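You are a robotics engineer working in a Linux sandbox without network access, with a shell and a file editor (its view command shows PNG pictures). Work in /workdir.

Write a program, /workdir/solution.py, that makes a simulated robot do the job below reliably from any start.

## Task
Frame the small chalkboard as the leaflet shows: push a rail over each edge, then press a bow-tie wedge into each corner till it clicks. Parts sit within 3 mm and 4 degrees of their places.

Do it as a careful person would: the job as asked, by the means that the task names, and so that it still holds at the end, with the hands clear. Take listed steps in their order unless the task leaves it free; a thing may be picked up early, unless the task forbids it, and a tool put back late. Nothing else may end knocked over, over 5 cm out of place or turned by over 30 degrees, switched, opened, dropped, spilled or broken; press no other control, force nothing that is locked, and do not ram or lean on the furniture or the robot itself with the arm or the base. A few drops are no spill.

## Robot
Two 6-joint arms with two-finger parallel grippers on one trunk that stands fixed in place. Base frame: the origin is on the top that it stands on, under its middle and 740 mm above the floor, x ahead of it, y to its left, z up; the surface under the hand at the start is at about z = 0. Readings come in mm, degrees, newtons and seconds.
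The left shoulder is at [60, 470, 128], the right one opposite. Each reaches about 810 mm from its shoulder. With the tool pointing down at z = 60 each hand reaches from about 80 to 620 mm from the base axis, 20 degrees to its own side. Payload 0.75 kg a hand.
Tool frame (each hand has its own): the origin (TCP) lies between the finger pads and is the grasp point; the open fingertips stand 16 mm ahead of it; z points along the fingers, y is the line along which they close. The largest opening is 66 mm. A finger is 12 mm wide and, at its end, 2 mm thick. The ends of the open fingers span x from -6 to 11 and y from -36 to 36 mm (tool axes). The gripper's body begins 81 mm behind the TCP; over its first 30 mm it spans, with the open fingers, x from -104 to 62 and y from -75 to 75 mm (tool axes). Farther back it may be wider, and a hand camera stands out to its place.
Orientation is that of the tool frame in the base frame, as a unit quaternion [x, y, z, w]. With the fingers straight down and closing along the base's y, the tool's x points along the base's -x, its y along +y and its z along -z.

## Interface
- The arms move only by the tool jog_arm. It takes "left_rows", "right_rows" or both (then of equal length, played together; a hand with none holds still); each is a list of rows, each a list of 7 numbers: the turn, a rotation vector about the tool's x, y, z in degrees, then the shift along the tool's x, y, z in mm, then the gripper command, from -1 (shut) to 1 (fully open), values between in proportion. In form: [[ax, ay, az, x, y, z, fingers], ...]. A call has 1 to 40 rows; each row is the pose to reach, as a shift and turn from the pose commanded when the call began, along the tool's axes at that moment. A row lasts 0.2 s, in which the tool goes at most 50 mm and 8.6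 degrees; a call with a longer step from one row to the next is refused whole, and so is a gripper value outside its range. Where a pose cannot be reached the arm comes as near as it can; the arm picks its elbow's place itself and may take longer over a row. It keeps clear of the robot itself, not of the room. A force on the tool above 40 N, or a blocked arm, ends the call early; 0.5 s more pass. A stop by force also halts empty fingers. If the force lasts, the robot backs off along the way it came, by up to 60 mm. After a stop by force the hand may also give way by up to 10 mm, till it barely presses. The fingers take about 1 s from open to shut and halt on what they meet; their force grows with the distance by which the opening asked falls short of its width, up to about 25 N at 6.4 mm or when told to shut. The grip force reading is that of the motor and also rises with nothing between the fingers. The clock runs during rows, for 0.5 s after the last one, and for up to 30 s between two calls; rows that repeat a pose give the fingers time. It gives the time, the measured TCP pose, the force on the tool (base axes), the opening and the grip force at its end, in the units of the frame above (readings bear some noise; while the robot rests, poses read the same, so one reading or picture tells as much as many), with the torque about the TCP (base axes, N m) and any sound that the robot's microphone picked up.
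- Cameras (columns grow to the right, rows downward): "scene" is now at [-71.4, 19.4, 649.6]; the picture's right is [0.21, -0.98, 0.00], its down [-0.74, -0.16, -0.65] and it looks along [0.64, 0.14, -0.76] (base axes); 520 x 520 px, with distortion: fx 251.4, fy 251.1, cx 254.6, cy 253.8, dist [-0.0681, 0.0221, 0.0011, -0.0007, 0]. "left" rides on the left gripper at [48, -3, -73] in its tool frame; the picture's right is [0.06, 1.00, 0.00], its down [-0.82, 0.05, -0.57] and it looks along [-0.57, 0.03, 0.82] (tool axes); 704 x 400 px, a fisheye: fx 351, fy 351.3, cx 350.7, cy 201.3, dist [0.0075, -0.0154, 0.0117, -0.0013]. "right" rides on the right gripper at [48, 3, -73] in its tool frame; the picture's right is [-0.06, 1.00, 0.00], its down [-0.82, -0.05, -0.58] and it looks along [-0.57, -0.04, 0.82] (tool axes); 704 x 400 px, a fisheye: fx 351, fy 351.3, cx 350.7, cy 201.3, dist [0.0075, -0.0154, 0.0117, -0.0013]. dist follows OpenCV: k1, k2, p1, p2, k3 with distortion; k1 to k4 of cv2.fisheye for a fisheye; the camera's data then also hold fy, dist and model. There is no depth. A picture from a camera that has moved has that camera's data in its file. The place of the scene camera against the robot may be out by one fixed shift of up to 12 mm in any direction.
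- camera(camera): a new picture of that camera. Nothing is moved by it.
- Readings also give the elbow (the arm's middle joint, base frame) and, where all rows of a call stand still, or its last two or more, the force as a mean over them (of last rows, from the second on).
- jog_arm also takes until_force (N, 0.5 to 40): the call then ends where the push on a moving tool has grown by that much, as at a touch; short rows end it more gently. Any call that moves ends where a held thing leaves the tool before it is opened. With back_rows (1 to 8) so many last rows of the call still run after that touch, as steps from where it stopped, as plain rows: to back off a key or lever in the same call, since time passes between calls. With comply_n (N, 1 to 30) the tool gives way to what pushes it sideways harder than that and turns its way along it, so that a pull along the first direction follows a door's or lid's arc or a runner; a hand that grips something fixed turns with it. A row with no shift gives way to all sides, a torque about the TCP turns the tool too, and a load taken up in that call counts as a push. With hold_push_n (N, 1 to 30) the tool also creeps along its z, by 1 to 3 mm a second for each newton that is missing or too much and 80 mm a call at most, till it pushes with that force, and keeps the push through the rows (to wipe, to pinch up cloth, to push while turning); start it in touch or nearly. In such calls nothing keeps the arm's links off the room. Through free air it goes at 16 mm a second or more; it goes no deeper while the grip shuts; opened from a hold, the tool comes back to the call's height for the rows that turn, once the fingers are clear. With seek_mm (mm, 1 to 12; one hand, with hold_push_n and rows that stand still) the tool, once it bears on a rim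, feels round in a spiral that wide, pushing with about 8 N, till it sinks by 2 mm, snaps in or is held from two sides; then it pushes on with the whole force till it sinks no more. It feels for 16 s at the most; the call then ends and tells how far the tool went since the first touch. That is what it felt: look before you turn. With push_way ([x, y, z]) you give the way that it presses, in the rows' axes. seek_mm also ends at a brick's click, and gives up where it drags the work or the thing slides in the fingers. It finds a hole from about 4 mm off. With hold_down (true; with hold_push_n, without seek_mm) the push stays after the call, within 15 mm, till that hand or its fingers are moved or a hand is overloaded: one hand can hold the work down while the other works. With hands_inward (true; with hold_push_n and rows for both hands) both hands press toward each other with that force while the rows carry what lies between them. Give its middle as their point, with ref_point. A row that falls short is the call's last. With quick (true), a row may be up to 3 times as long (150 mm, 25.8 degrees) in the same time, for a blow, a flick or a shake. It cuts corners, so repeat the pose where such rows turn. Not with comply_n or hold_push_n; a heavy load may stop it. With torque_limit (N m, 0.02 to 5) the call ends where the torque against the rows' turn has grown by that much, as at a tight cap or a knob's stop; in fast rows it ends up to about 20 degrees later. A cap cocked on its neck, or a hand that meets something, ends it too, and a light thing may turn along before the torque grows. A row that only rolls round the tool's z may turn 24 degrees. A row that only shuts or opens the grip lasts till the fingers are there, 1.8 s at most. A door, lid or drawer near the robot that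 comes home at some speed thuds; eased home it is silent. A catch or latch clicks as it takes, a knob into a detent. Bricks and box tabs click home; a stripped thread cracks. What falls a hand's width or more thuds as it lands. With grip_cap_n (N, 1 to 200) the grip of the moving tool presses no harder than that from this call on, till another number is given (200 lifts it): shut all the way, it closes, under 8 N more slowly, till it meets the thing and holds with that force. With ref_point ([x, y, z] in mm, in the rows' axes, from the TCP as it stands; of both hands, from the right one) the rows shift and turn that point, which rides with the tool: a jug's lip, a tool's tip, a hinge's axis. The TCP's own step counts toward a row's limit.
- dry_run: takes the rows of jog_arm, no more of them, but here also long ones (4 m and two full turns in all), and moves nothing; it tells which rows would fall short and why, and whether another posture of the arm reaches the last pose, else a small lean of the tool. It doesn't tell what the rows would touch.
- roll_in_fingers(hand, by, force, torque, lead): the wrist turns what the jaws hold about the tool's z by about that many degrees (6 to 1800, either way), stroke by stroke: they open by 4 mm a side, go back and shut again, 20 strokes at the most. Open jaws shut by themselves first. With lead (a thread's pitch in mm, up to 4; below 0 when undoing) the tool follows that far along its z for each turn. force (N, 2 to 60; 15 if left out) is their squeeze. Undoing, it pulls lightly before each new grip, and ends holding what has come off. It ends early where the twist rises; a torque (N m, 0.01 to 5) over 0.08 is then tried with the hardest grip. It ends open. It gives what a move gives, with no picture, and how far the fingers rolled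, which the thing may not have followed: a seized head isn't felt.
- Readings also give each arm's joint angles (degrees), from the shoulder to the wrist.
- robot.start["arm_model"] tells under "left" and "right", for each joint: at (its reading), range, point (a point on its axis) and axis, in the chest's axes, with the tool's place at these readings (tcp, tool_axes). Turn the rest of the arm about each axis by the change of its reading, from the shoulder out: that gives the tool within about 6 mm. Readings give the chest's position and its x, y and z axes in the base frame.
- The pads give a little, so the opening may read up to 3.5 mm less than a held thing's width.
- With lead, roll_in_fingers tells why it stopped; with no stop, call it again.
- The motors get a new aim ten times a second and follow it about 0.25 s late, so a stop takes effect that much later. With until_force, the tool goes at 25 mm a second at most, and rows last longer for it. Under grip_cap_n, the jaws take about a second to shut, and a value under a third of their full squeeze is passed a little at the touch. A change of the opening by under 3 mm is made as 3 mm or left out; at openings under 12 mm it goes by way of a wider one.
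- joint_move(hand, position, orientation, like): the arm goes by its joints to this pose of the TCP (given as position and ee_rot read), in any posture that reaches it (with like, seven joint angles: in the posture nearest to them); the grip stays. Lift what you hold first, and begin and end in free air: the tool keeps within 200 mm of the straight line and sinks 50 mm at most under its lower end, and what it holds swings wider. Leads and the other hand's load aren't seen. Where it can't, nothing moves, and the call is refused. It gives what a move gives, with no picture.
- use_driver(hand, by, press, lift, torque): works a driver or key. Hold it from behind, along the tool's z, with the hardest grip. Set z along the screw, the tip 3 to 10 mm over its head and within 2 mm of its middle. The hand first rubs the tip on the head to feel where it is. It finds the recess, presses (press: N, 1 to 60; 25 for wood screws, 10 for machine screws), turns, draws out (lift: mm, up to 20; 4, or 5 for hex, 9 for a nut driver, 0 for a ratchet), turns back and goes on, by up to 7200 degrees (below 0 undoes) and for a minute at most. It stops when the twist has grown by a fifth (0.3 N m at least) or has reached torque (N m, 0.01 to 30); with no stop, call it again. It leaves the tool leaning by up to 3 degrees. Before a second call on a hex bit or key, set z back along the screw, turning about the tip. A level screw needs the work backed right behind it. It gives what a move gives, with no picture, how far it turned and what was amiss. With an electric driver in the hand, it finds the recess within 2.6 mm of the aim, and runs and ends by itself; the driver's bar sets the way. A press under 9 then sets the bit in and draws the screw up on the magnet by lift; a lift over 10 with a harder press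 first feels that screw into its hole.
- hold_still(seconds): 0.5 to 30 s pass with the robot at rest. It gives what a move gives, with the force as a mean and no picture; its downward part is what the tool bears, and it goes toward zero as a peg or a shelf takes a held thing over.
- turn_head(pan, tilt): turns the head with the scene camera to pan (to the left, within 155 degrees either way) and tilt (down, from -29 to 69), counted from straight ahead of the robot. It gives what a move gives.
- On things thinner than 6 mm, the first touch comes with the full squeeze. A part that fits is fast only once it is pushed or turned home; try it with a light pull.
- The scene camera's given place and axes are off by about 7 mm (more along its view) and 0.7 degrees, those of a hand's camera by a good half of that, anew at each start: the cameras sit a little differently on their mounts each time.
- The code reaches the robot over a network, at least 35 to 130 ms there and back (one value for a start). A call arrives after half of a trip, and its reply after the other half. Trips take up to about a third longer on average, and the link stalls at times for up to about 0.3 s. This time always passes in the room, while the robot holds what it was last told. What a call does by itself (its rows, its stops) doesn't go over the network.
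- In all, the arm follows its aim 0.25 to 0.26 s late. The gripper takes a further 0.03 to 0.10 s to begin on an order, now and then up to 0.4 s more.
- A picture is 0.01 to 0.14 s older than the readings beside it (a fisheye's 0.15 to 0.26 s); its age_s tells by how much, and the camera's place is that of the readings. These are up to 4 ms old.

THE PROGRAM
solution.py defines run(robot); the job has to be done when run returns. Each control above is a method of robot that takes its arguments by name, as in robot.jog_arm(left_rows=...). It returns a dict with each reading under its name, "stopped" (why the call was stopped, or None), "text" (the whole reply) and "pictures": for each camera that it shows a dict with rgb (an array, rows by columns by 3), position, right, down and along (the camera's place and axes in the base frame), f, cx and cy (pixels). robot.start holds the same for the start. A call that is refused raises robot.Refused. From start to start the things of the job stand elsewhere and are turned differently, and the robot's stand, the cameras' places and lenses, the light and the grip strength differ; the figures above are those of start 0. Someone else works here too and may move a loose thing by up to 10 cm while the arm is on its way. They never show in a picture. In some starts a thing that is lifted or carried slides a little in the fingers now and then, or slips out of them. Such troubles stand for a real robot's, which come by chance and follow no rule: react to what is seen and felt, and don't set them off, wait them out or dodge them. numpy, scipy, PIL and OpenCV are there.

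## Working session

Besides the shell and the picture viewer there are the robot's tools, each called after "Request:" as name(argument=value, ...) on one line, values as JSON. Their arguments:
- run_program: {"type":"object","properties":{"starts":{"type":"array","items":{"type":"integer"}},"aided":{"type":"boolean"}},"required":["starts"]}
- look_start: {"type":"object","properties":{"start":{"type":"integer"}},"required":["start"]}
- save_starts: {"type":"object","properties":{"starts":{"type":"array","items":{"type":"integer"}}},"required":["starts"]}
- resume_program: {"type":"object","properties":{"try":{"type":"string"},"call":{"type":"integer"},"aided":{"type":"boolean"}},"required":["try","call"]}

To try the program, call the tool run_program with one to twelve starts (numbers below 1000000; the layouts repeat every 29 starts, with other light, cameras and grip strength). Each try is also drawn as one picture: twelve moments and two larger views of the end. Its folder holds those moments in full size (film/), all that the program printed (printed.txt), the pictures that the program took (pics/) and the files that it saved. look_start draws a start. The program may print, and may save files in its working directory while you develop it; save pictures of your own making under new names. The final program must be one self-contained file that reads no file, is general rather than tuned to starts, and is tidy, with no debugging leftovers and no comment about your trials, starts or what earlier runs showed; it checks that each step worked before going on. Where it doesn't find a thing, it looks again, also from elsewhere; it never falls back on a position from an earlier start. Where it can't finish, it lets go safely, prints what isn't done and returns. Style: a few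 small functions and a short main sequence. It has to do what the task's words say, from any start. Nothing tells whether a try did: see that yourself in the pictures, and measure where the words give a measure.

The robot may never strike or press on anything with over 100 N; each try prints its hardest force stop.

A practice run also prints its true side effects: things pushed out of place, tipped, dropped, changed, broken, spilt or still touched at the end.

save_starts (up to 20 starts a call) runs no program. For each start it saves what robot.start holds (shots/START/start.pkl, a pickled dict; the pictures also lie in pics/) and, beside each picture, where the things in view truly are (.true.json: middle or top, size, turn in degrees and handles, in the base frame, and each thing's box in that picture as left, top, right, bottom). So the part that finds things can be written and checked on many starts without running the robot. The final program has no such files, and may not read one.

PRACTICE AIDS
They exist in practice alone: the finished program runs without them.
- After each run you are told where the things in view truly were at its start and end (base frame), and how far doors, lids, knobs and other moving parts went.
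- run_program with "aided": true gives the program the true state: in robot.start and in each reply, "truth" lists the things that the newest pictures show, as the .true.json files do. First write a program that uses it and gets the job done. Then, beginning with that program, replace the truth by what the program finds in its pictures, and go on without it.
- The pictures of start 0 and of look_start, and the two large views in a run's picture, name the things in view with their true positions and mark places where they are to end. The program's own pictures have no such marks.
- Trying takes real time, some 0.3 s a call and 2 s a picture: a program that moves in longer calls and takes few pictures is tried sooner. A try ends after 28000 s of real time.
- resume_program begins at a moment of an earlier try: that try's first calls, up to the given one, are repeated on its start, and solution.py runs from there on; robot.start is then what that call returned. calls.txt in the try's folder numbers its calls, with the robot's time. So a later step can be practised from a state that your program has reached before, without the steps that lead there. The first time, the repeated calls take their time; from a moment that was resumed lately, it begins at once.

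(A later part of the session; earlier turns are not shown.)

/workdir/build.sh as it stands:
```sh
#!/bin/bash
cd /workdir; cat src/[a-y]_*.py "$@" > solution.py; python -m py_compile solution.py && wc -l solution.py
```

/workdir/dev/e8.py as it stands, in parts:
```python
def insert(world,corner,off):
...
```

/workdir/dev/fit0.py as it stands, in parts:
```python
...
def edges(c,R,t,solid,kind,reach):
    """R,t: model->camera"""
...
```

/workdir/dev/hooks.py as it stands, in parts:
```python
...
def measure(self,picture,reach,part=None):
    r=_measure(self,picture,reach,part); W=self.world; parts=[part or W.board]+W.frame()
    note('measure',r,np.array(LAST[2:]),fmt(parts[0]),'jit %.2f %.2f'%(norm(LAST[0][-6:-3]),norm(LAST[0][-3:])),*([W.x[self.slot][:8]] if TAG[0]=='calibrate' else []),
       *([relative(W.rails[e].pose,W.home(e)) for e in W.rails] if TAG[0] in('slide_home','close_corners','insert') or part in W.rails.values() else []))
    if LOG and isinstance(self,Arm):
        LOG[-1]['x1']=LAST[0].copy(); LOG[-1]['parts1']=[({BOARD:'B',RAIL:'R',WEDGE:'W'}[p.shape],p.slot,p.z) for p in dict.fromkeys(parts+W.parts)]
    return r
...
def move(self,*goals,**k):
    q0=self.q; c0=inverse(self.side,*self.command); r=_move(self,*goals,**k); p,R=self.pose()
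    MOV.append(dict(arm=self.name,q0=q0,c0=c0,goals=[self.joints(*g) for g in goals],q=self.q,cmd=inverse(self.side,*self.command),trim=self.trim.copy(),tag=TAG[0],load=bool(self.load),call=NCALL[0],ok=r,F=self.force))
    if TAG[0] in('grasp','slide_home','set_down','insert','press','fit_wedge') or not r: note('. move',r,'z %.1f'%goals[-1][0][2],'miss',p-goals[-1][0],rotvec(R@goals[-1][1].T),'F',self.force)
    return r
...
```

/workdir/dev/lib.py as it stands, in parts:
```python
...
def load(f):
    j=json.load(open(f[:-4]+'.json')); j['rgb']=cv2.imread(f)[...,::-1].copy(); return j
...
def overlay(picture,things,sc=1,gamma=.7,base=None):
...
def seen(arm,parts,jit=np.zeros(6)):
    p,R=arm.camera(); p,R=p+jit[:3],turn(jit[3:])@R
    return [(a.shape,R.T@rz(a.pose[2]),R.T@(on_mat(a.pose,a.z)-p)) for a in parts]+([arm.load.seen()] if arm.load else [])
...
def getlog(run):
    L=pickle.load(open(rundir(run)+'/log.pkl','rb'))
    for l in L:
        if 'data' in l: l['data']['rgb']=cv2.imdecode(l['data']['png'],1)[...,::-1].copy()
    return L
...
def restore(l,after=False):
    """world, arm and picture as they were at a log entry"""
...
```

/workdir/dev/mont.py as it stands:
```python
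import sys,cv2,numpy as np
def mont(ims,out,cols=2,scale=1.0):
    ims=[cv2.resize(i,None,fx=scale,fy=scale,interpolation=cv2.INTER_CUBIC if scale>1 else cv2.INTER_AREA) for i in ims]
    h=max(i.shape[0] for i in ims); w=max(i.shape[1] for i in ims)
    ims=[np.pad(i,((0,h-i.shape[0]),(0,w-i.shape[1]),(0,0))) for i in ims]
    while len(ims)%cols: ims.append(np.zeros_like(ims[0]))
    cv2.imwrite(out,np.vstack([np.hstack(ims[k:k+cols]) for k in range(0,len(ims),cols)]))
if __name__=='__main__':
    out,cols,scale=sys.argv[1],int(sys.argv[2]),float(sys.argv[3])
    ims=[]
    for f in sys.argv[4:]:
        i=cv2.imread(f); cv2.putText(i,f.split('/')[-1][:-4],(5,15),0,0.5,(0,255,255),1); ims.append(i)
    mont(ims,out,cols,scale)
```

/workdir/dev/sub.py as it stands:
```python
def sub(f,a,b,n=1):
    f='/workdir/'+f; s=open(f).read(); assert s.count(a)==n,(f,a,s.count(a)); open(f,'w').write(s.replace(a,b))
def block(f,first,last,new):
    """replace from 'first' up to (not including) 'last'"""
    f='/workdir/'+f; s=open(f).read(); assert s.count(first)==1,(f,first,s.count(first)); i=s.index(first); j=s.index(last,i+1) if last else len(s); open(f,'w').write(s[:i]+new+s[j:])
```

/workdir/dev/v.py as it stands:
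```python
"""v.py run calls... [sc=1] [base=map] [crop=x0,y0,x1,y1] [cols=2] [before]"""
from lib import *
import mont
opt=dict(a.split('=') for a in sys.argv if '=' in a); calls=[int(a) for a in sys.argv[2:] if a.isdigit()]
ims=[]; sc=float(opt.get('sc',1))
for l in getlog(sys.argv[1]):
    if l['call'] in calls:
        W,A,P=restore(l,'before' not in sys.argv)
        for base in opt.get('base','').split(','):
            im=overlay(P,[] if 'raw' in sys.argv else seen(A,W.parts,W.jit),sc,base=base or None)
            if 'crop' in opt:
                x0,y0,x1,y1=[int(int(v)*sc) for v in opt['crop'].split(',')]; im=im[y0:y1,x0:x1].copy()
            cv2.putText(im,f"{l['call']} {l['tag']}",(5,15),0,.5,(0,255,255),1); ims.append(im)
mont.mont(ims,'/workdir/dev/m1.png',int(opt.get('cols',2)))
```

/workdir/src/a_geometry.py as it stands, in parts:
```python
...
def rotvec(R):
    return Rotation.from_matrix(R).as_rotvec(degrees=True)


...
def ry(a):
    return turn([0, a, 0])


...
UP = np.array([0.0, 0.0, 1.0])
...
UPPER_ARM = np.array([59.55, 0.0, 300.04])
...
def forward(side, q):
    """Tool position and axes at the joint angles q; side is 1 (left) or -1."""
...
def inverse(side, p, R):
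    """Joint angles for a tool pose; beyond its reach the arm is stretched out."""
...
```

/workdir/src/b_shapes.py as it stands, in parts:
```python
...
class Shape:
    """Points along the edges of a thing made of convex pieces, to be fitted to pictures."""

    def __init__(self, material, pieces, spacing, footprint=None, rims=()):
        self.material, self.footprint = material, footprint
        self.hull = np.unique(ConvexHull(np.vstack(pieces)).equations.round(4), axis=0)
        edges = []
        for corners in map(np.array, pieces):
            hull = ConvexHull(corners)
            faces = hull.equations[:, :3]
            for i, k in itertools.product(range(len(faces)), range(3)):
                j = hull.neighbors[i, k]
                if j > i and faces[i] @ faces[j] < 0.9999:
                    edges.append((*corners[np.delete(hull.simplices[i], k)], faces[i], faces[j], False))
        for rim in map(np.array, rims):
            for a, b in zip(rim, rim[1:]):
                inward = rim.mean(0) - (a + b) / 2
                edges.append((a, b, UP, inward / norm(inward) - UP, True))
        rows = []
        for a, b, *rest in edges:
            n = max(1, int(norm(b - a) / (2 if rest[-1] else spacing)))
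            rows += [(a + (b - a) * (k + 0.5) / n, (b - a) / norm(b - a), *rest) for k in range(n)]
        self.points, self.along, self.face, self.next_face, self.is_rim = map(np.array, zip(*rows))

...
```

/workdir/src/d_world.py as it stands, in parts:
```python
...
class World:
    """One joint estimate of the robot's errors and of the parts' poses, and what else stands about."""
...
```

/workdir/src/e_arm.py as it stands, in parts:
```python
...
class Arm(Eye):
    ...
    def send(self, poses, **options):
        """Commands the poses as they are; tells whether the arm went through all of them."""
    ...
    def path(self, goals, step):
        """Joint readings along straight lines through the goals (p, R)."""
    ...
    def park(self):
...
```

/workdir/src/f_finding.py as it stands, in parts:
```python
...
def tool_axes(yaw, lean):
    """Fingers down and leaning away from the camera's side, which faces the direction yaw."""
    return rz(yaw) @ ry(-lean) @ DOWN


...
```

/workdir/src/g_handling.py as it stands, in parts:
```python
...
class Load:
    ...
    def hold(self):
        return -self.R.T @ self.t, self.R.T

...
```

```bash
cd /workdir; cat runs/015_start0/trace.txt | cut -c1-230; python dev/v.py 15 574 584 590 596 602 605 cols=2
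```

```text
569  fetch  W[447. 323. 168.] ([451.48 220.18 135.99] [451.48 220.18 315.99]) 17 (left)
569    easiest <28> W[447. 323. 168.] 17
571     -> (left [ 0.   4.  23.9]y90l0s0 [451.48 220.18 135.99]) 0.0s
573    look left W[447. 323. 168.]
574      measure True [0.87 0.48] W[447.02 326.58 170.17] jit 0.33 0.12
574     -> True 0.2s
574    grasp left W[447.02 326.58 170.17] [ 0.   4.  23.9]y90l0s0
575      . move True z 44.9 miss [1.97 0.63 4.99] [-0.31 -0.57  0.01] F [ 1.2 -0.2  3.2]
576      . move True z 44.9 miss [0.31 1.04 0.84] [ 0.05 -0.26 -0.12] F [ 0.9 -0.2  2.2]
577      . move True z 44.9 miss [ 0.5  -2.17 -0.4 ] [-0.18  0.02  0.12] F [0.4 0.3 2.1]
578      . move True z 44.9 miss [0.2  0.47 0.54] [0.14 0.16 0.02] F [ 1.3 -1.5  2.3]
579      . move True z 23.9 miss [-1.55 -1.01 -0.2 ] [-0.13  0.04 -0.06] F [ 0.9 -1.1  3. ]
582    load [0.55 0.19] [-0.07 -1.09  0.95 -0.3  -1.98 -0.43] w 27.0
582  carry left [451.69 220.14 135.95] 22
584    load [0.63 0.4 ] [ 0.17 -0.24 -0.33 -0.02 -2.65 -0.01] w 27.0
584  measure True [0.86 0.  ] B[362.62 128.64   1.03] jit 0.14 0.03 [-0.5   0.28 -0.07] [-0.01 -0.09 -0.23] [-0.24 -0.73 -0.17] [-0.5  -0.01  0.  ]
584  gap [-0.53 -0.18 -0.17]
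585  . move True z 55.7 miss [-0.81  0.44 -1.25] [ 0.3  -0.09 -0.15] F [ 1.  -0.9  2.8]
586  . move True z 55.7 miss [0.6  0.79 0.89] [-0.39 -0.05  0.3 ] F [ 1.4 -1.2  3.4]
587  . move True z 55.7 miss [ 0.29 -1.33 -1.98] [-0.05 -0.14 -0.15] F [ 0.5 -0.6  1.7]
588  . move True z 55.7 miss [-1.24  1.96  1.68] [ 0.24  0.01 -0.06] F [0.6 0.  2. ]
589  . move True z 55.7 miss [ 0.36 -1.56 -0.1 ] [ 0.04 -0.08 -0.17] F [ 1.9 -0.2  3.4]
590  load [0.58 0.34] [ 0.42 -0.14  1.89  0.13 -0.12  0.28] w 27.0
590  measure True [0.74 0.  ] B[362.62 128.64   1.03] jit 0.13 0.04 [-0.48  0.32 -0.07] [ 0.02 -0.15 -0.24] [-0.29 -0.8  -0.16] [-0.52  0.02 -0.01]
590  gap [-0.55 -0.2  -0.15]
590  hold [-0.12  7.42 25.53]y90l-5s-0
591  . move True z 50.0 miss [-0.23  0.57 -1.12] [0.03 0.18 0.25] F [ 0.4 -1.1  2. ]
592  . move True z 50.0 miss [-0.47  0.26  2.24] [ 0.13 -0.   -0.29] F [ 2.  -0.9  1. ]
593  . move True z 50.0 miss [ 0.61  0.13 -0.62] [-0.18 -0.17  0.25] F [ 1.6 -0.9  2.8]
594  . move True z 50.0 miss [ 0.47 -0.1  -0.24] [ 0.08  0.09 -0.12] F [ 1.7 -0.5  2.6]
595  . move True z 50.0 miss [-0.51  0.23  0.22] [-0.14  0.24  0.19] F [ 1.5 -0.4  2.3]
596  load [0.42 0.2 ] [-0.27  0.02  0.59  0.08  0.05  0.11] w 27.0
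596  measure True [0.88 0.  ] B[362.62 128.64   1.03] jit 0.09 0.02 [-0.47  0.3  -0.07] [ 0.   -0.15 -0.24] [-0.3  -0.78 -0.15] [-0.5   0.03 -0.01]
596  rel [0.57 0.49 0.09] 24.086383891247873
597  . move True z 48.0 miss [ 0.12 -0.33 -0.74] [ 0.04 -0.07 -0.1 ] F [ 1.3 -0.5  1.6]
598  . move True z 46.5 miss [ 0.33 -0.49  0.25] [-0.01 -0.22 -0.09] F [ 0.7 -1.5  3.2]
599  . move True z 45.0 miss [ 0.13 -0.2   0.66] [ 0.05 -0.07 -0.08] F [0.9 0.3 2.5]
600  . move True z 43.5 miss [-0.18  0.11  0.85] [ 0.16 -0.02 -0.06] F [-3.1  1.1  3.1]
601  . move True z 42.0 miss [ 0.28 -0.07  0.5 ] [-0.1  -0.03  0.06] F [0.7 0.1 5.8]
602  release left 17
606  w 0.0
607  . move True z 57.5 miss [-0.24 -1.44 -0.08] [ 0.01 -0.29 -0.2 ] F [ 1.9 -0.6  2.8]
608  . move True z 57.5 miss [ 0.19 -0.43  0.71] [-0.21  0.11  0.15] F [ 0.6 -0.4  3. ]
609  . move True z 57.5 miss [ 0.75  1.02 -0.55] [-0.01 -0.06  0.17] F [ 1.9 -0.7  2.8]
610  . move True z 57.5 miss [ 0.12  0.36 -0.04] [ 0.2   0.31 -0.36] F [0.3 0.4 2. ]
611  . move True z 52.5 miss [-0.63  0.56 -1.24] [0.07 0.09 0.23] F [ 1.3 -1.6  3.2]
612  . move True z 50.5 miss [ 0.53 -0.07  0.48] [-0.18 -0.17 -0.39] F [ 1.9 -1.3  1.7]
613  . move True z 48.5 miss [ 0.17 -0.01  1.59] [ 0.19 -0.36 -0.37] F [0.4 0.3 1.8]
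614  . move True z 46.5 miss [2.05 0.94 0.85] [-0.18 -0.44  0.63] F [-1.1  0.4  2.2]
615  . move True z 44.5 miss [ 0.04 -0.75 -0.46] [ 0.12 -0.17 -0.68] F [ 1.9 -1.5  2.2]
616  . move True z 42.5 miss [ 0.38 -0.46  1.09] [-0.15 -0.18  0.2 ] F [-1.5 -0.3  3.8]
617  . move True z 40.5 miss [ 0.59 -0.55  2.89] [-0.15 -0.18 -0.31] F [-0.7 -1.7 10.1]
618  . move True z 38.5 miss [ 0.81 -0.54  4.7 ] [-0.25 -0.23  0.05] F [-1.8 -0.6 11.3]
619  . move True z 36.5 miss [ 1.   -0.41  6.38] [-0.21 -0.33  0.16] F [-2.2 -0.9 14.6]
620    # None ['heard: snap']
620  . move True z 34.5 miss [ 1.36 -0.6   7.58] [-0.56 -0.9   0.33] F [ 0.4 -2.7 18. ]
622  . move True z 92.0 miss [ 0.76 -0.87  8.54] [-0.56 -0.93 -0.36] F [ 0.3  0.3 -4.6]
625  truth [('rail', 358, 219, 11, -180, 0), ('rail', 358, 35, 11, 0, 0), ('rail', 266, 127, 11, -90, 0), ('rail', 451, 127, 11, 90, 0), ('edge', 491, 461, 7, 8, 0), ('edge', 449, 217, 20, 90, 0), ('edge', 229, -227, 7, -60, 0), (
625  fetch  W[498. 464.  60.] ([ 271.47  217.25 -134.01] [271.47 217.25  45.99]) 17 (left)
625    easiest <28> W[498. 464.  60.] 17
627     -> (left [ 0.   4.  23.9]y90l0s0 [ 271.47  217.25 -134.01]) 0.0s
630    look left W[498. 464.  60.]
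631      measure True [0.67 0.56] W[493.48 464.02  53.18] jit 0.11 0.08
631     -> True 0.2s
631    grasp left W[493.48 464.02  53.18] [ 0.   4.  23.9]y90l0s0
632      . move True z 44.9 miss [ 0.7  -1.92 -0.15] [-0.1   0.09 -0.15] F [1.6 0.  2.6]
633      . move True z 44.9 miss [0.84 0.53 0.2 ] [-0.3  -0.23  0.26] F [0.9 1.  3.2]
634      . move True z 44.9 miss [-1.43 -0.95 -0.87] [0.02 0.06 0.02] F [-0.9 -0.3  2.5]
635      . move True z 44.9 miss [-0.04 -0.13  0.13] [0.01 0.05 0.11] F [ 1.4 -0.3  2.1]
636      . move True z 23.9 miss [ 1.17 -0.02  0.83] [ 0.04  0.18 -0.42] F [ 1.3 -0.6  2.6]
639    load [0.64 0.33] [ 0.42 -0.23  0.3  -0.09 -3.24 -0.19] w 27.0
639  carry left [ 271.83  217.55 -134.1 ] 22
641    load [0.64 0.4 ] [ 0.05 -0.01 -0.2  -0.13  0.06 -0.02] w 27.0
641  measure True [0.95 0.  ] B[362.94 128.59   1.02] jit 0.19 0.07 [-0.54  0.51 -0.03] [-0.08 -0.19 -0.27] [-0.41 -0.75 -0.29] [-1.31  0.21  0.07]
641  gap [0.07 1.15 0.1 ]
642  . move True z 55.3 miss [1.34 2.65 0.07] [ 0.51 -0.5   0.08] F [ 0.9 -0.6  2.3]
643  . move True z 55.3 miss [-0.44  0.16 -0.1 ] [ 0.03 -0.09 -0.26] F [ 0.9 -0.6  3.3]
644  load [0.56 0.35] [ 0.01 -0.02  0.26 -0.06  0.24  0.08] w 27.0
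644  measure True [0.74 0.  ] B[362.92 128.59   1.02] jit 0.19 0.05 [-0.35  0.45  0.02] [-0.11 -0.3  -0.31] [-0.51 -0.69 -0.31] [-1.24  0.35  0.08]
644  gap [0.   1.17 0.06]
644  hold [-0.07  4.76 23.54]y89l-3s-0
645  . move True z 48.0 miss [ 0.55  0.59 -0.27] [ 0.04 -0.05  0.24] F [1.5 0.1 2.6]
646  . move True z 48.0 miss [ 0.36 -0.98  0.41] [-0.02 -0.14 -0.38] F [ 0.5 -1.1  3.2]
647  . move True z 48.0 miss [-0.62  0.15  0.07] [-0.18  0.03  0.1 ] F [ 0.6 -0.3  3.4]
648  . move True z 48.0 miss [0.06 0.88 0.28] [ 0.43  0.07 -0.19] F [ 0.4 -0.6  2.9]
649  . move True z 48.0 miss [ 0.12 -0.27 -1.87] [-0.09 -0.12  0.12] F [ 0.1 -0.3  3.1]
```

View /workdir/start0/pics/000_scene.png

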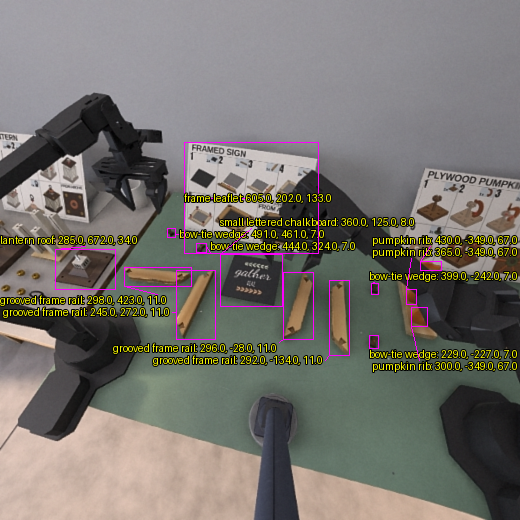

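View /workdir/dev/m1.png

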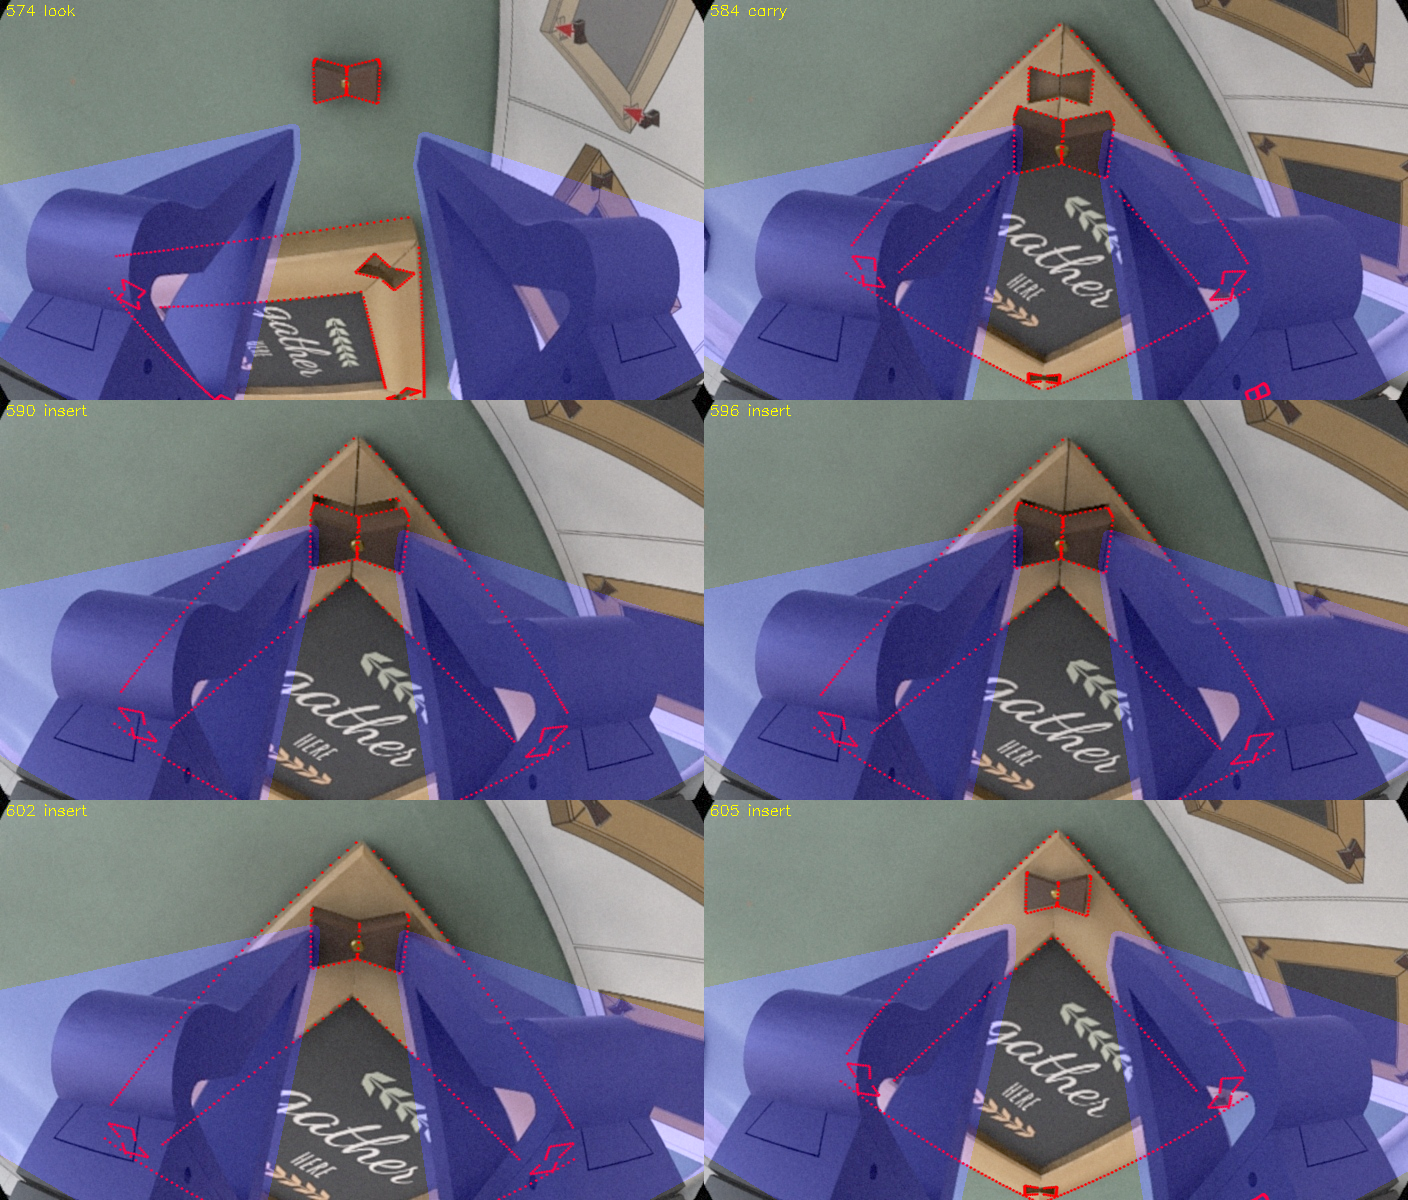

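```bash
cd /workdir; cat > dev/e9.py <<'EOF'
def main(robot):
    world=World(robot); A=world.left; world.right.park()
    out={}
    p,R=np.array([420.,200,120]),tool_axes(-100,0)
    A.move((p+20*UP,R))
    def approach(steps,holds=1,d=UP):
        left=np.cumsum([0]+steps[::-1])[::-1]
        A.send([(p+left[0]*d,R)]*3)
        A.send([(p+l*d,R) for l in left[1:]]+[(p,R)]*holds)
        return A.q-inverse(1,p,R),A.reading[0]-p
    for name,steps,holds in [('fast',[6,6,6],1),('ease',[6,5,3,2,1,.5,.3,.2],1),('slow',[1]*18,1),('vslow',[3,3,3,3]+[.3]*20,1),('hold',[6,6,6],8)]:
        r=[approach(steps,holds) for _ in range(10)]
        q=np.array([a for a,b in r]); e=np.array([b for a,b in r])
        print(name,'mean',q.mean(0),'sd',q.std(0),'xyz',e.mean(0),'sd',e.std(0))
        if name in('fast','vslow'): print(q)
    print('repeat zero rows')
    for k in range(8):
        A.send([(p,R)]*2); print(A.q-inverse(1,p,R))
    print('tiny steps down')
    for k in range(1,16):
        g=p-.5*k*UP; A.send([(g,R)]*2); print(A.q-inverse(1,g,R),A.reading[0]-g)
    p=g
    print('tiny steps J1')
    q0=inverse(1,p,R)
    for k in list(range(1,12))+list(range(10,-8,-1)):
        q=q0+[.05*k,0,0,0,0,0]; A.send([forward(1,q)]*2); print(k,A.q-q0)
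    print('tiny steps J5')
    q0=q
    for k in list(range(1,18))+list(range(16,-8,-1)):
        q=q0+[0,0,0,0,.07*k,0]; A.send([forward(1,q)]*2); print(k,A.q-q0)
EOF
./build.sh dev/hooks.py dev/e9.py
```

```text
1220 solution.py
```

Request:
run_program(starts=[0])

```text
start 0: the program ran to its end; ended at 338 s after 195 calls; force stops 0; side effects: none; picture: runs/016_start0/film.png
truly, at the start (base frame, mm): grooved frame rail middle [298.0, 423.0, 11.0], turned 96.0 degrees; grooved frame rail middle [296.0, -28.0, 11.0], turned 172.0 degrees; grooved frame rail middle [292.0, -134.0, 11.0], turned 3.0 degrees; grooved frame rail middle [245.0, 272.0, 11.0], turned -3.0 degrees; bow-tie wedge middle [491.0, 461.0, 7.0], turned 8.0 degrees; bow-tie wedge middle [444.0, 324.0, 7.0], turned 124.0 degrees; bow-tie wedge middle [229.0, -227.0, 7.0], turned -60.0 degrees; bow-tie wedge middle [399.0, -242.0, 7.0], turned -50.0 degrees; small lettered chalkboard middle [360.0, 125.0, 8.0], turned -90.0 degrees; frame leaflet middle [605.0, 202.0, 133.0], turned -93.0 degrees; pumpkin rib middle [300.0, -349.0, 67.0], turned 90.0 degrees; pumpkin rib middle [365.0, -349.0, 67.0], turned 90.0 degrees; pumpkin rib middle [430.0, -349.0, 67.0], turned 90.0 degrees; lantern roof middle [285.0, 672.0, 34.0], turned -88.0 degrees
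truly, at the end (base frame, mm): grooved frame rail middle [298.0, 423.0, 11.0], turned 96.0 degrees; grooved frame rail middle [296.0, -28.0, 11.0], turned 172.0 degrees; grooved frame rail middle [292.0, -134.0, 11.0], turned 3.0 degrees; grooved frame rail middle [245.0, 272.0, 11.0], turned -3.0 degrees; bow-tie wedge middle [491.0, 461.0, 7.0], turned 8.0 degrees; bow-tie wedge middle [444.0, 324.0, 7.0], turned 124.0 degrees; bow-tie wedge middle [229.0, -227.0, 7.0], turned -60.0 degrees; bow-tie wedge middle [399.0, -242.0, 7.0], turned -50.0 degrees; small lettered chalkboard middle [360.0, 125.0, 8.0], turned -90.0 degrees; frame leaflet middle [605.0, 202.0, 133.0], turned -93.0 degrees; pumpkin rib middle [300.0, -349.0, 67.0], turned 90.0 degrees; pumpkin rib middle [365.0, -349.0, 67.0], turned 90.0 degrees; pumpkin rib middle [430.0, -349.0, 67.0], turned 90.0 degrees; slotted oak stand middle [365.0, -535.0, 64.0], turned -90.0 degrees; pumpkin leaflet middle [619.0, -535.0, 133.0], turned -90.0 degrees
0.19 -0.37  0.17  0.28]
11 [ 0.61  0.05 -0.18 -0.37  0.16  0.32]
10 [ 0.62  0.07 -0.19 -0.37  0.15  0.33]
9 [ 0.63  0.06 -0.15 -0.37  0.13  0.33]
8 [ 0.63  0.06 -0.15 -0.37  0.13  0.33]
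7 [ 0.61  0.07 -0.15 -0.37  0.11  0.32]
6 [ 0.61  0.07 -0.15 -0.37  0.11  0.32]
5 [ 0.45  0.13 -0.23 -0.37  0.13  0.16]
4 [ 0.4   0.21 -0.33 -0.4   0.26  0.11]
3 [ 0.39  0.2  -0.3  -0.4   0.24  0.1 ]
2 [ 0.25  0.21 -0.31 -0.28  0.27  0.02]
1 [ 0.25  0.22 -0.3  -0.28  0.25  0.02]
0 [ 0.17  0.23 -0.29 -0.28  0.24  0.01]
-1 [ 0.14  0.19 -0.24 -0.28  0.22 -0.02]
-2 [ 0.06  0.2  -0.23 -0.28  0.2  -0.01]
-3 [-0.02  0.23 -0.22 -0.28  0.16  0.08]
-4 [-0.09  0.23 -0.19 -0.28  0.14  0.17]
-5 [-0.12  0.22 -0.17 -0.28  0.12  0.14]
-6 [-0.26  0.2  -0.07 -0.29  0.04 -0.  ]
-7 [-0.27  0.2  -0.03 -0.29  0.   -0.01]
tiny steps J5
1 [ 0.08  0.21 -0.01 -0.29 -0.03 -0.01]
2 [ 0.07  0.2   0.02 -0.29 -0.05 -0.02]
3 [ 0.06  0.23 -0.   -0.25  0.3  -0.13]
4 [ 0.06  0.23 -0.01 -0.25  0.32 -0.13]
5 [ 0.06  0.23 -0.01 -0.25  0.32 -0.13]
6 [ 0.06  0.23 -0.   -0.25  0.3  -0.13]
7 [ 0.06  0.23 -0.   -0.25  0.3  -0.13]
8 [ 0.05  0.22  0.02 -0.25  0.3  -0.15]
9 [ 0.05  0.22  0.02 -0.25  0.3  -0.15]
10 [ 0.1   0.27 -0.07 -0.33  0.66  0.02]
11 [ 0.1   0.27 -0.07 -0.33  0.66  0.02]
12 [ 0.09  0.28 -0.1  -0.33  0.68  0.01]
13 [ 0.1   0.27 -0.07 -0.33  0.66  0.02]
14 [ 0.09  0.25  0.02 -0.33  0.6   0.  ]
15 [ 0.05  0.25  0.03 -0.25  0.72 -0.06]
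16 [ 0.09  0.34 -0.03 -0.39  0.78 -0.15]
17 [ 0.09  0.34 -0.03 -0.39  0.78 -0.15]
16 [ 0.09  0.33  0.   -0.39  0.75 -0.14]
15 [ 0.09  0.31  0.04 -0.39  0.74 -0.14]
14 [ 0.05  0.31  0.04 -0.27  0.76 -0.21]
13 [ 0.05  0.31  0.04 -0.27  0.76 -0.21]
12 [ 0.11  0.29 -0.   -0.44  1.03 -0.04]
11 [ 0.11  0.31 -0.06 -0.44  1.06 -0.03]
10 [ 0.11  0.33 -0.11 -0.44  1.09 -0.03]
9 [ 0.11  0.34 -0.14 -0.44  1.12 -0.04]
8 [ 0.04  0.28 -0.1  -0.19  0.6   0.08]
7 [ 0.03  0.3  -0.12 -0.19  0.6  -0.09]
6 [ 0.04  0.3  -0.14 -0.22  0.74 -0.07]
5 [ 0.    0.31 -0.16 -0.19  0.63 -0.12]
4 [ 0.    0.31 -0.16 -0.19  0.63 -0.12]
3 [ 0.06  0.32 -0.18 -0.31  0.61 -0.03]
2 [ 0.03  0.38 -0.28 -0.31  0.66 -0.06]
1 [ 0.03  0.4  -0.34 -0.31  0.69 -0.06]
0 [ 0.03  0.42 -0.39 -0.31  0.73 -0.06]
-1 [ 0.12  0.37 -0.27 -0.4   0.05  0.06]
-2 [ 0.07  0.39 -0.27 -0.29  0.05 -0.02]
-3 [ 0.12  0.35 -0.19 -0.4  -0.02  0.06]
-4 [ 0.06  0.35 -0.15 -0.4  -0.06  0.  ]
-5 [ 0.06  0.35 -0.15 -0.4  -0.06  0.  ]
-6 [ 0.07  0.33 -0.12 -0.4  -0.07  0.01]
-7 [ 0.02  0.36 -0.14 -0.29 -0.05 -0.07]
cpu 0.8878897 calls 195 pics 0
```

```bash
cd /workdir; head -70 runs/016_start0/printed.txt; cat runs/016_start0/calls.txt | sed -n '110,114p' | cut -c1-300
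```

```text
fast mean [ 0.06 -0.42 -0.41 -0.25  0.36  0.18] sd [0.03 0.1  0.1  0.02 0.07 0.05] xyz [ 0.78 -0.1   5.38] sd [0.38 0.24 0.78]
[[ 0.1  -0.62 -0.23 -0.24  0.32  0.18]
 [ 0.11 -0.54 -0.48 -0.24  0.5   0.19]
 [ 0.1  -0.5  -0.37 -0.24  0.34  0.17]
 [ 0.05 -0.44 -0.48 -0.24  0.4   0.12]
 [ 0.02 -0.38 -0.45 -0.26  0.42  0.17]
 [ 0.03 -0.39 -0.48 -0.24  0.34  0.11]
 [ 0.05 -0.36 -0.49 -0.24  0.32  0.29]
 [ 0.03 -0.38 -0.3  -0.26  0.27  0.19]
 [ 0.05 -0.31 -0.26 -0.29  0.27  0.14]
 [ 0.05 -0.31 -0.51 -0.26  0.4   0.21]]
ease mean [ 0.06 -0.18 -0.42 -0.3   0.35  0.2 ] sd [0.03 0.07 0.18 0.04 0.14 0.06] xyz [ 0.91 -0.01  3.56] sd [0.32 0.25 1.01]
slow mean [ 0.08 -0.06 -0.38 -0.31  0.28  0.17] sd [0.01 0.03 0.18 0.03 0.11 0.02] xyz [ 0.92 -0.14  2.45] sd [0.37 0.34 0.82]
vslow mean [ 0.06  0.05 -0.35 -0.3   0.29  0.18] sd [0.04 0.05 0.11 0.07 0.07 0.06] xyz [0.86 0.08 1.37] sd [0.28 0.2  0.61]
[[ 0.05 -0.04 -0.35 -0.23  0.34  0.13]
 [ 0.02  0.02 -0.46 -0.23  0.39  0.26]
 [ 0.06 -0.01 -0.4  -0.34  0.33  0.16]
 [ 0.04  0.07 -0.41 -0.23  0.28  0.12]
 [ 0.11  0.09 -0.31 -0.37  0.26  0.21]
 [ 0.13  0.04 -0.13 -0.37  0.12  0.23]
 [ 0.06  0.03 -0.24 -0.37  0.24  0.24]
 [ 0.01  0.13 -0.53 -0.23  0.35  0.09]
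 [ 0.06  0.09 -0.29 -0.37  0.24  0.24]
 [ 0.01  0.12 -0.4  -0.26  0.34  0.09]]
hold mean [ 0.11  0.15 -0.48 -0.33  0.32  0.21] sd [0.04 0.04 0.12 0.05 0.07 0.05] xyz [ 1.08 -0.45  1.32] sd [0.39 0.38 0.77]
repeat zero rows
[ 0.04  0.18 -0.12 -0.28  0.11  0.13]
[ 0.04  0.16 -0.06 -0.28  0.06  0.13]
[ 0.09  0.08  0.09 -0.4  -0.03  0.21]
[ 0.05  0.16  0.01 -0.31  0.11  0.15]
[ 0.05  0.16  0.03 -0.31  0.1   0.15]
[ 0.06  0.16  0.08 -0.31  0.05  0.15]
[ 0.08  0.22 -0.03 -0.31  0.09  0.17]
[ 0.08  0.23 -0.01 -0.31  0.07  0.17]
tiny steps down
[ 0.08  0.21 -0.06 -0.31  0.14  0.17] [ 0.1  0.5 -1.3]
[ 0.08  0.17 -0.09 -0.31  0.2   0.18] [ 0.   0.5 -0.9]
[ 0.08  0.15 -0.14 -0.31  0.27  0.18] [ 0.   0.5 -0.5]
[ 0.08  0.14 -0.19 -0.31  0.34  0.18] [ 0.   0.5 -0.1]
[ 0.08  0.13 -0.27 -0.31  0.43  0.17] [0.1 0.5 0.4]
[ 0.05  0.07 -0.23 -0.28  0.33  0.14] [0.3 0.5 0.6]
[ 0.09  0.06 -0.27 -0.37  0.25  0.2 ] [0.7 0.2 0.9]
[ 0.09  0.05 -0.31 -0.37  0.3   0.2 ] [0.7 0.2 1.2]
[ 0.04  0.08 -0.43 -0.23  0.29  0.11] [ 1.1 -0.2  1.5]
[ 0.04  0.05 -0.44 -0.23  0.33  0.12] [ 1.  -0.2  1.8]
[ 0.09 -0.   -0.37 -0.32  0.18  0.19] [ 1.1 -0.4  1.9]
[ 0.05  0.05 -0.49 -0.23  0.39  0.13] [ 1.  -0.3  2.1]
[ 0.07 -0.05 -0.38 -0.32  0.24  0.17] [ 1.1 -0.2  2.3]
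[ 0.04  0.02 -0.52 -0.23  0.45  0.12] [ 1.  -0.2  2.5]
[ 0.04 -0.02 -0.52 -0.23  0.49  0.12] [ 0.9 -0.1  2.8]
tiny steps J1
1 [ 0.11 -0.03 -0.29 -0.32  0.13  0.21]
2 [ 0.11 -0.04 -0.23 -0.32  0.08  0.21]
3 [ 0.15  0.05 -0.34 -0.23  0.23  0.23]
4 [ 0.15  0.06 -0.31 -0.23  0.2   0.23]
5 [ 0.23  0.04 -0.24 -0.23  0.15  0.31]
6 [ 0.24  0.03 -0.21 -0.23  0.12  0.32]
7 [ 0.32  0.02 -0.15 -0.35  0.05  0.27]
8 [ 0.3   0.11 -0.27 -0.26  0.22  0.23]
9 [ 0.56  0.06 -0.21 -0.37  0.19  0.26]
10 [ 0.57  0.06 -0.19 -0.37  0.17  0.28]
11 [ 0.61  0.05 -0.18 -0.37  0.16  0.32]
10 [ 0.62  0.07 -0.19 -0.37  0.15  0.33]
9 [ 0.63  0.06 -0.15 -0.37  0.13  0.33]
8 [ 0.63  0.06 -0.15 -0.37  0.13  0.33]
7 [ 0.61  0.07 -0.15 -0.37  0.11  0.32]
6 [ 0.61  0.07 -0.15 -0.37  0.11  0.32]
5 [ 0.45  0.13 -0.23 -0.37  0.13  0.16]
4 [ 0.4   0.21 -0.33 -0.4   0.26  0.11]
3 [ 0.39  0.2  -0.3  -0.4   0.24  0.1 ]
110 249.1 s jog_arm
111 250.1 s jog_arm
112 251.2 s jog_arm
113 252.2 s jog_arm
114 253.3 s jog_arm
```

```bash
cd /workdir; ls runs/*/mov.pkl; cat > dev/t22.py <<'EOF'
from lib import *
D=[]
for f in sorted(glob.glob('/workdir/runs/*/mov.pkl')):
    M=pickle.load(open(f,'rb'))
    for m in M:
        if not m['ok'] or m['arm']!='left' or abs(m['F']).max()>7: continue
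        g=[m['q0']]+m['goals']; d=g[-1]-g[-2]
        D.append((int(f.split('/')[-2][:3]),m['call'],d,m['q']-m['cmd'],m['q'],m['tag']))
print(len(D))
run=np.array([d[0] for d in D]); call=np.array([d[1] for d in D]); d=np.array([x[2] for x in D]); lag=np.array([x[3] for x in D]); q=np.array([x[4] for x in D])
lever=np.array([(ry(a[1])@UPPER_ARM)[0]/300 for a in q]); fore=np.cos(np.radians(q[:,1]+q[:,2]-90))
for j in range(6):
    for s in (1,-1):
        for lo,hi in ((.12,.3),(.3,.6),(.6,2),(2,6),(6,999)):
            i=(s*d[:,j]>lo)&(s*d[:,j]<=hi)
            if i.sum()<4: continue
            txt=''
            if j in(1,2) and i.sum()>10:
                A=np.c_[np.ones(i.sum()),lever[i]+fore[i] if j==1 else fore[i]]; c=np.linalg.lstsq(A,lag[i,j],rcond=None)[0]; txt=f'fit {c} sd {np.std(lag[i,j]-A@c):.2f}'
            print('J',j+1,s,(lo,hi),i.sum(),'%.2f +- %.2f'%(lag[i,j].mean(),lag[i,j].std()),txt)
i=(d[:,1]>.6)
for r,c,l,lv,f in zip(run[i],call[i],lag[i],lever[i],fore[i]):
    if r>=14: print(r,c,l,'%.2f %.2f'%(lv,f))
EOF
python dev/t22.py | head -190
```

```text
runs/006_start0/mov.pkl
runs/006_start1/mov.pkl
runs/006_start4/mov.pkl
runs/007_start0/mov.pkl
runs/008_start0/mov.pkl
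runs/015_start0/mov.pkl
runs/016_start0/mov.pklTraceback (most recent call last):
  File "/workdir/dev/t22.py", line 6, in <module>
    if not m['ok'] or m['arm']!='left' or abs(m['F']).max()>7: continue
           ~^^^^^^
TypeError: list indices must be integers or slices, not str
```

```bash
cd /workdir; python - <<'EOF'
import sys; sys.path.insert(0,'dev')
from sub import *
sub('src/b_shapes.py',"""                if j > i and faces[i] @ faces[j] < 0.9999:
                    edges.append((*corners[np.delete(hull.simplices[i], k)], faces[i], faces[j], False))
""","""                a, b = corners[np.delete(hull.simplices[i], k)]
                if j > i and faces[i] @ faces[j] < 0.9999 and (a[0] or b[0]):
                    edges.append((a, b, faces[i], faces[j], False))
""")
sub('src/b_shapes.py','''"""Points along the edges of a thing made of convex pieces, to be fitted to pictures."""''','''"""Points along the edges of a thing made of convex pieces (which may join at x = 0)."""''')
EOF
cat > dev/t23.py <<'EOF'
from lib import *
import mont
ims=[]
for l in getlog(sys.argv[1]):
    if l['load'] and l['load'][0]=='W' and l['call'] in map(int,sys.argv[2:]):
        W,A,P=restore(l); A.load.measure(P); print(l['call'],LAST[0],LAST[2:],np.sqrt(np.diag(LAST[1])),A.load.hold()[0],rotvec(A.load.R@tool_axes(90,0)),rotvec(A.load.R@tool_axes(270,0)))
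        for b in (None,'walnut'): ims.append(overlay(P,[A.load.seen()],4,base=b)[320:800,1160:1720].copy())
        ims.append(overlay(P,[],4)[320:800,1160:1720].copy())
mont.mont(ims,'/workdir/dev/m1.png',3)
EOF
python dev/t23.py 15 582 584 639
```

```text
Traceback (most recent call last):
  File "/workdir/dev/t23.py", line 6, in <module>
    W,A,P=restore(l); A.load.measure(P); print(l['call'],LAST[0],LAST[2:],np.sqrt(np.diag(LAST[1])),A.load.hold()[0],rotvec(A.load.R@tool_axes(90,0)),rotvec(A.load.R@tool_axes(270,0)))
                                                         ^^^^
NameError: name 'LAST' is not defined
```

View /workdir/dev/m1.png

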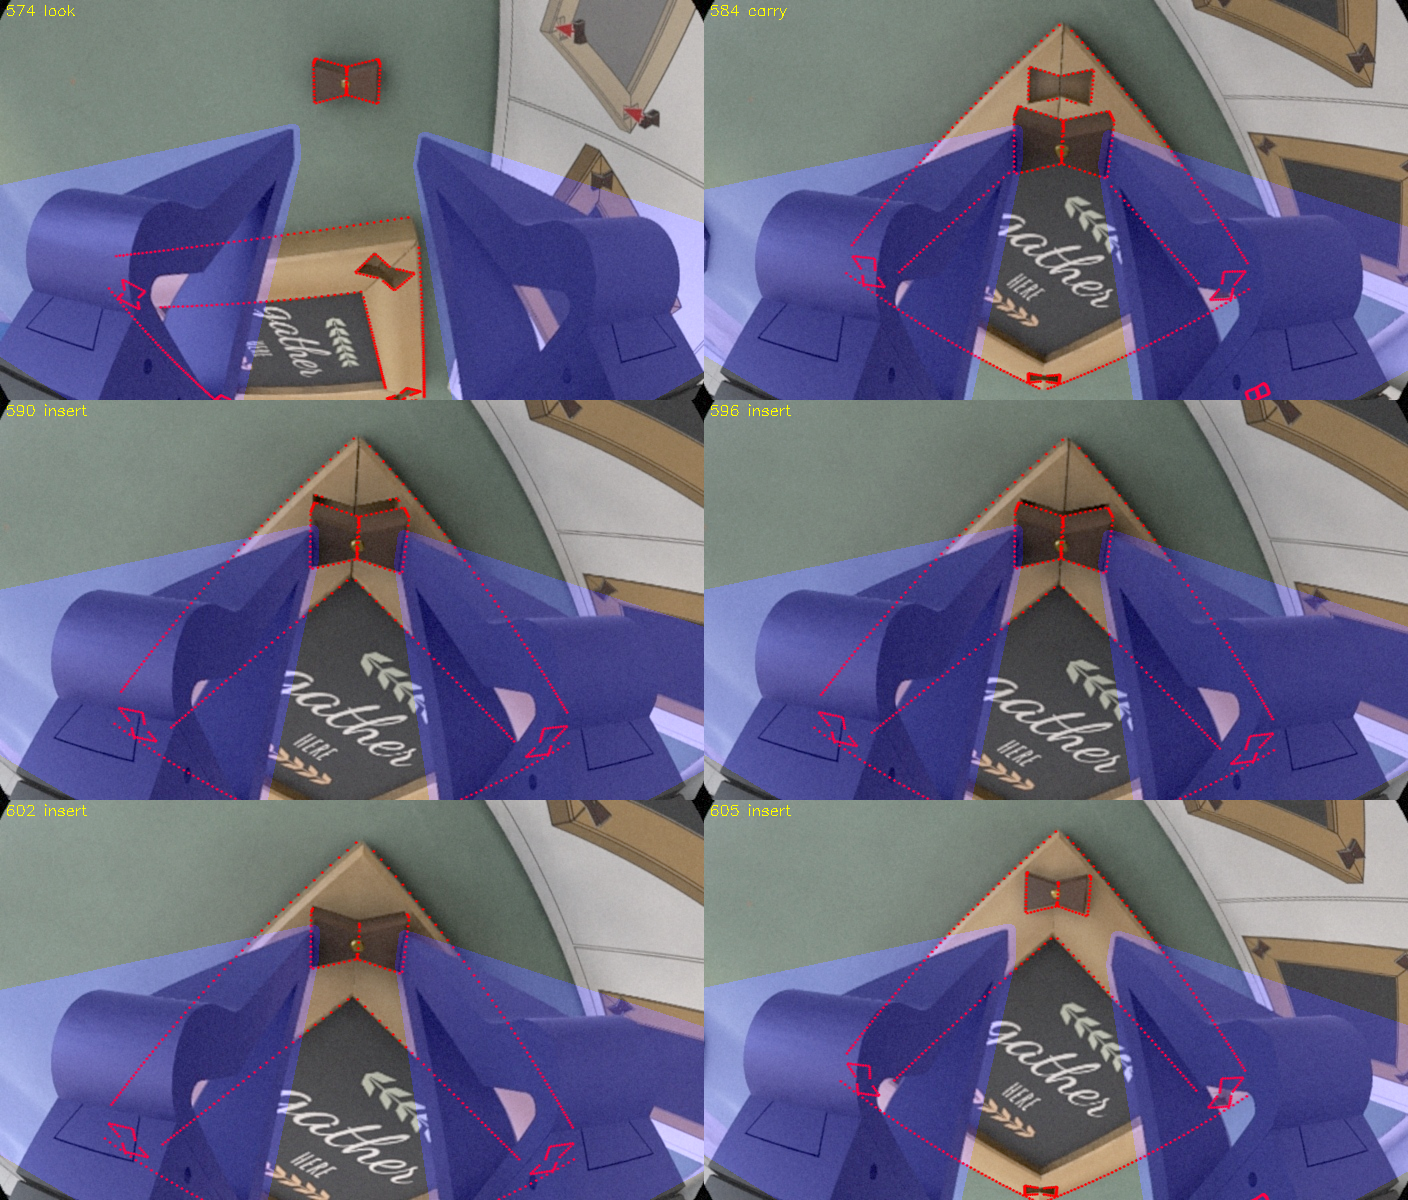

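```bash
cd /workdir; sed -i 's/^import mont/import mont,lib/; s/LAST/lib.LAST/g' dev/t23.py; python dev/t23.py 15 582 584 639
```

```text
582 [ 0.05 -1.13  1.12 -0.29 -1.91 -0.48] (0.8367346938775511, np.float64(0.5)) [0.43 0.18 0.9  0.84 2.32 0.57] [ 0.21  5.95 24.44] [-0.34 -1.94 -0.55] [ -3.04   0.53 179.43]
584 [ 0.18 -0.37  0.1  -0.14 -2.63 -0.07] (0.7, np.float64(0.3888888888888889)) [0.44 0.17 0.93 0.87 2.09 0.6 ] [-0.16  6.85 24.12] [-0.48 -4.64 -0.57] [ -7.26   0.75 179.28]
639 [ 0.39 -0.43  0.38 -0.12 -3.36 -0.27] (0.9791666666666666, np.float64(0.9285714285714286)) [0.41 0.13 0.82 0.83 1.99 0.56] [-0.18  4.8  23.53] [-0.09 -3.29 -0.68] [ -5.14   0.14 179.25]
```

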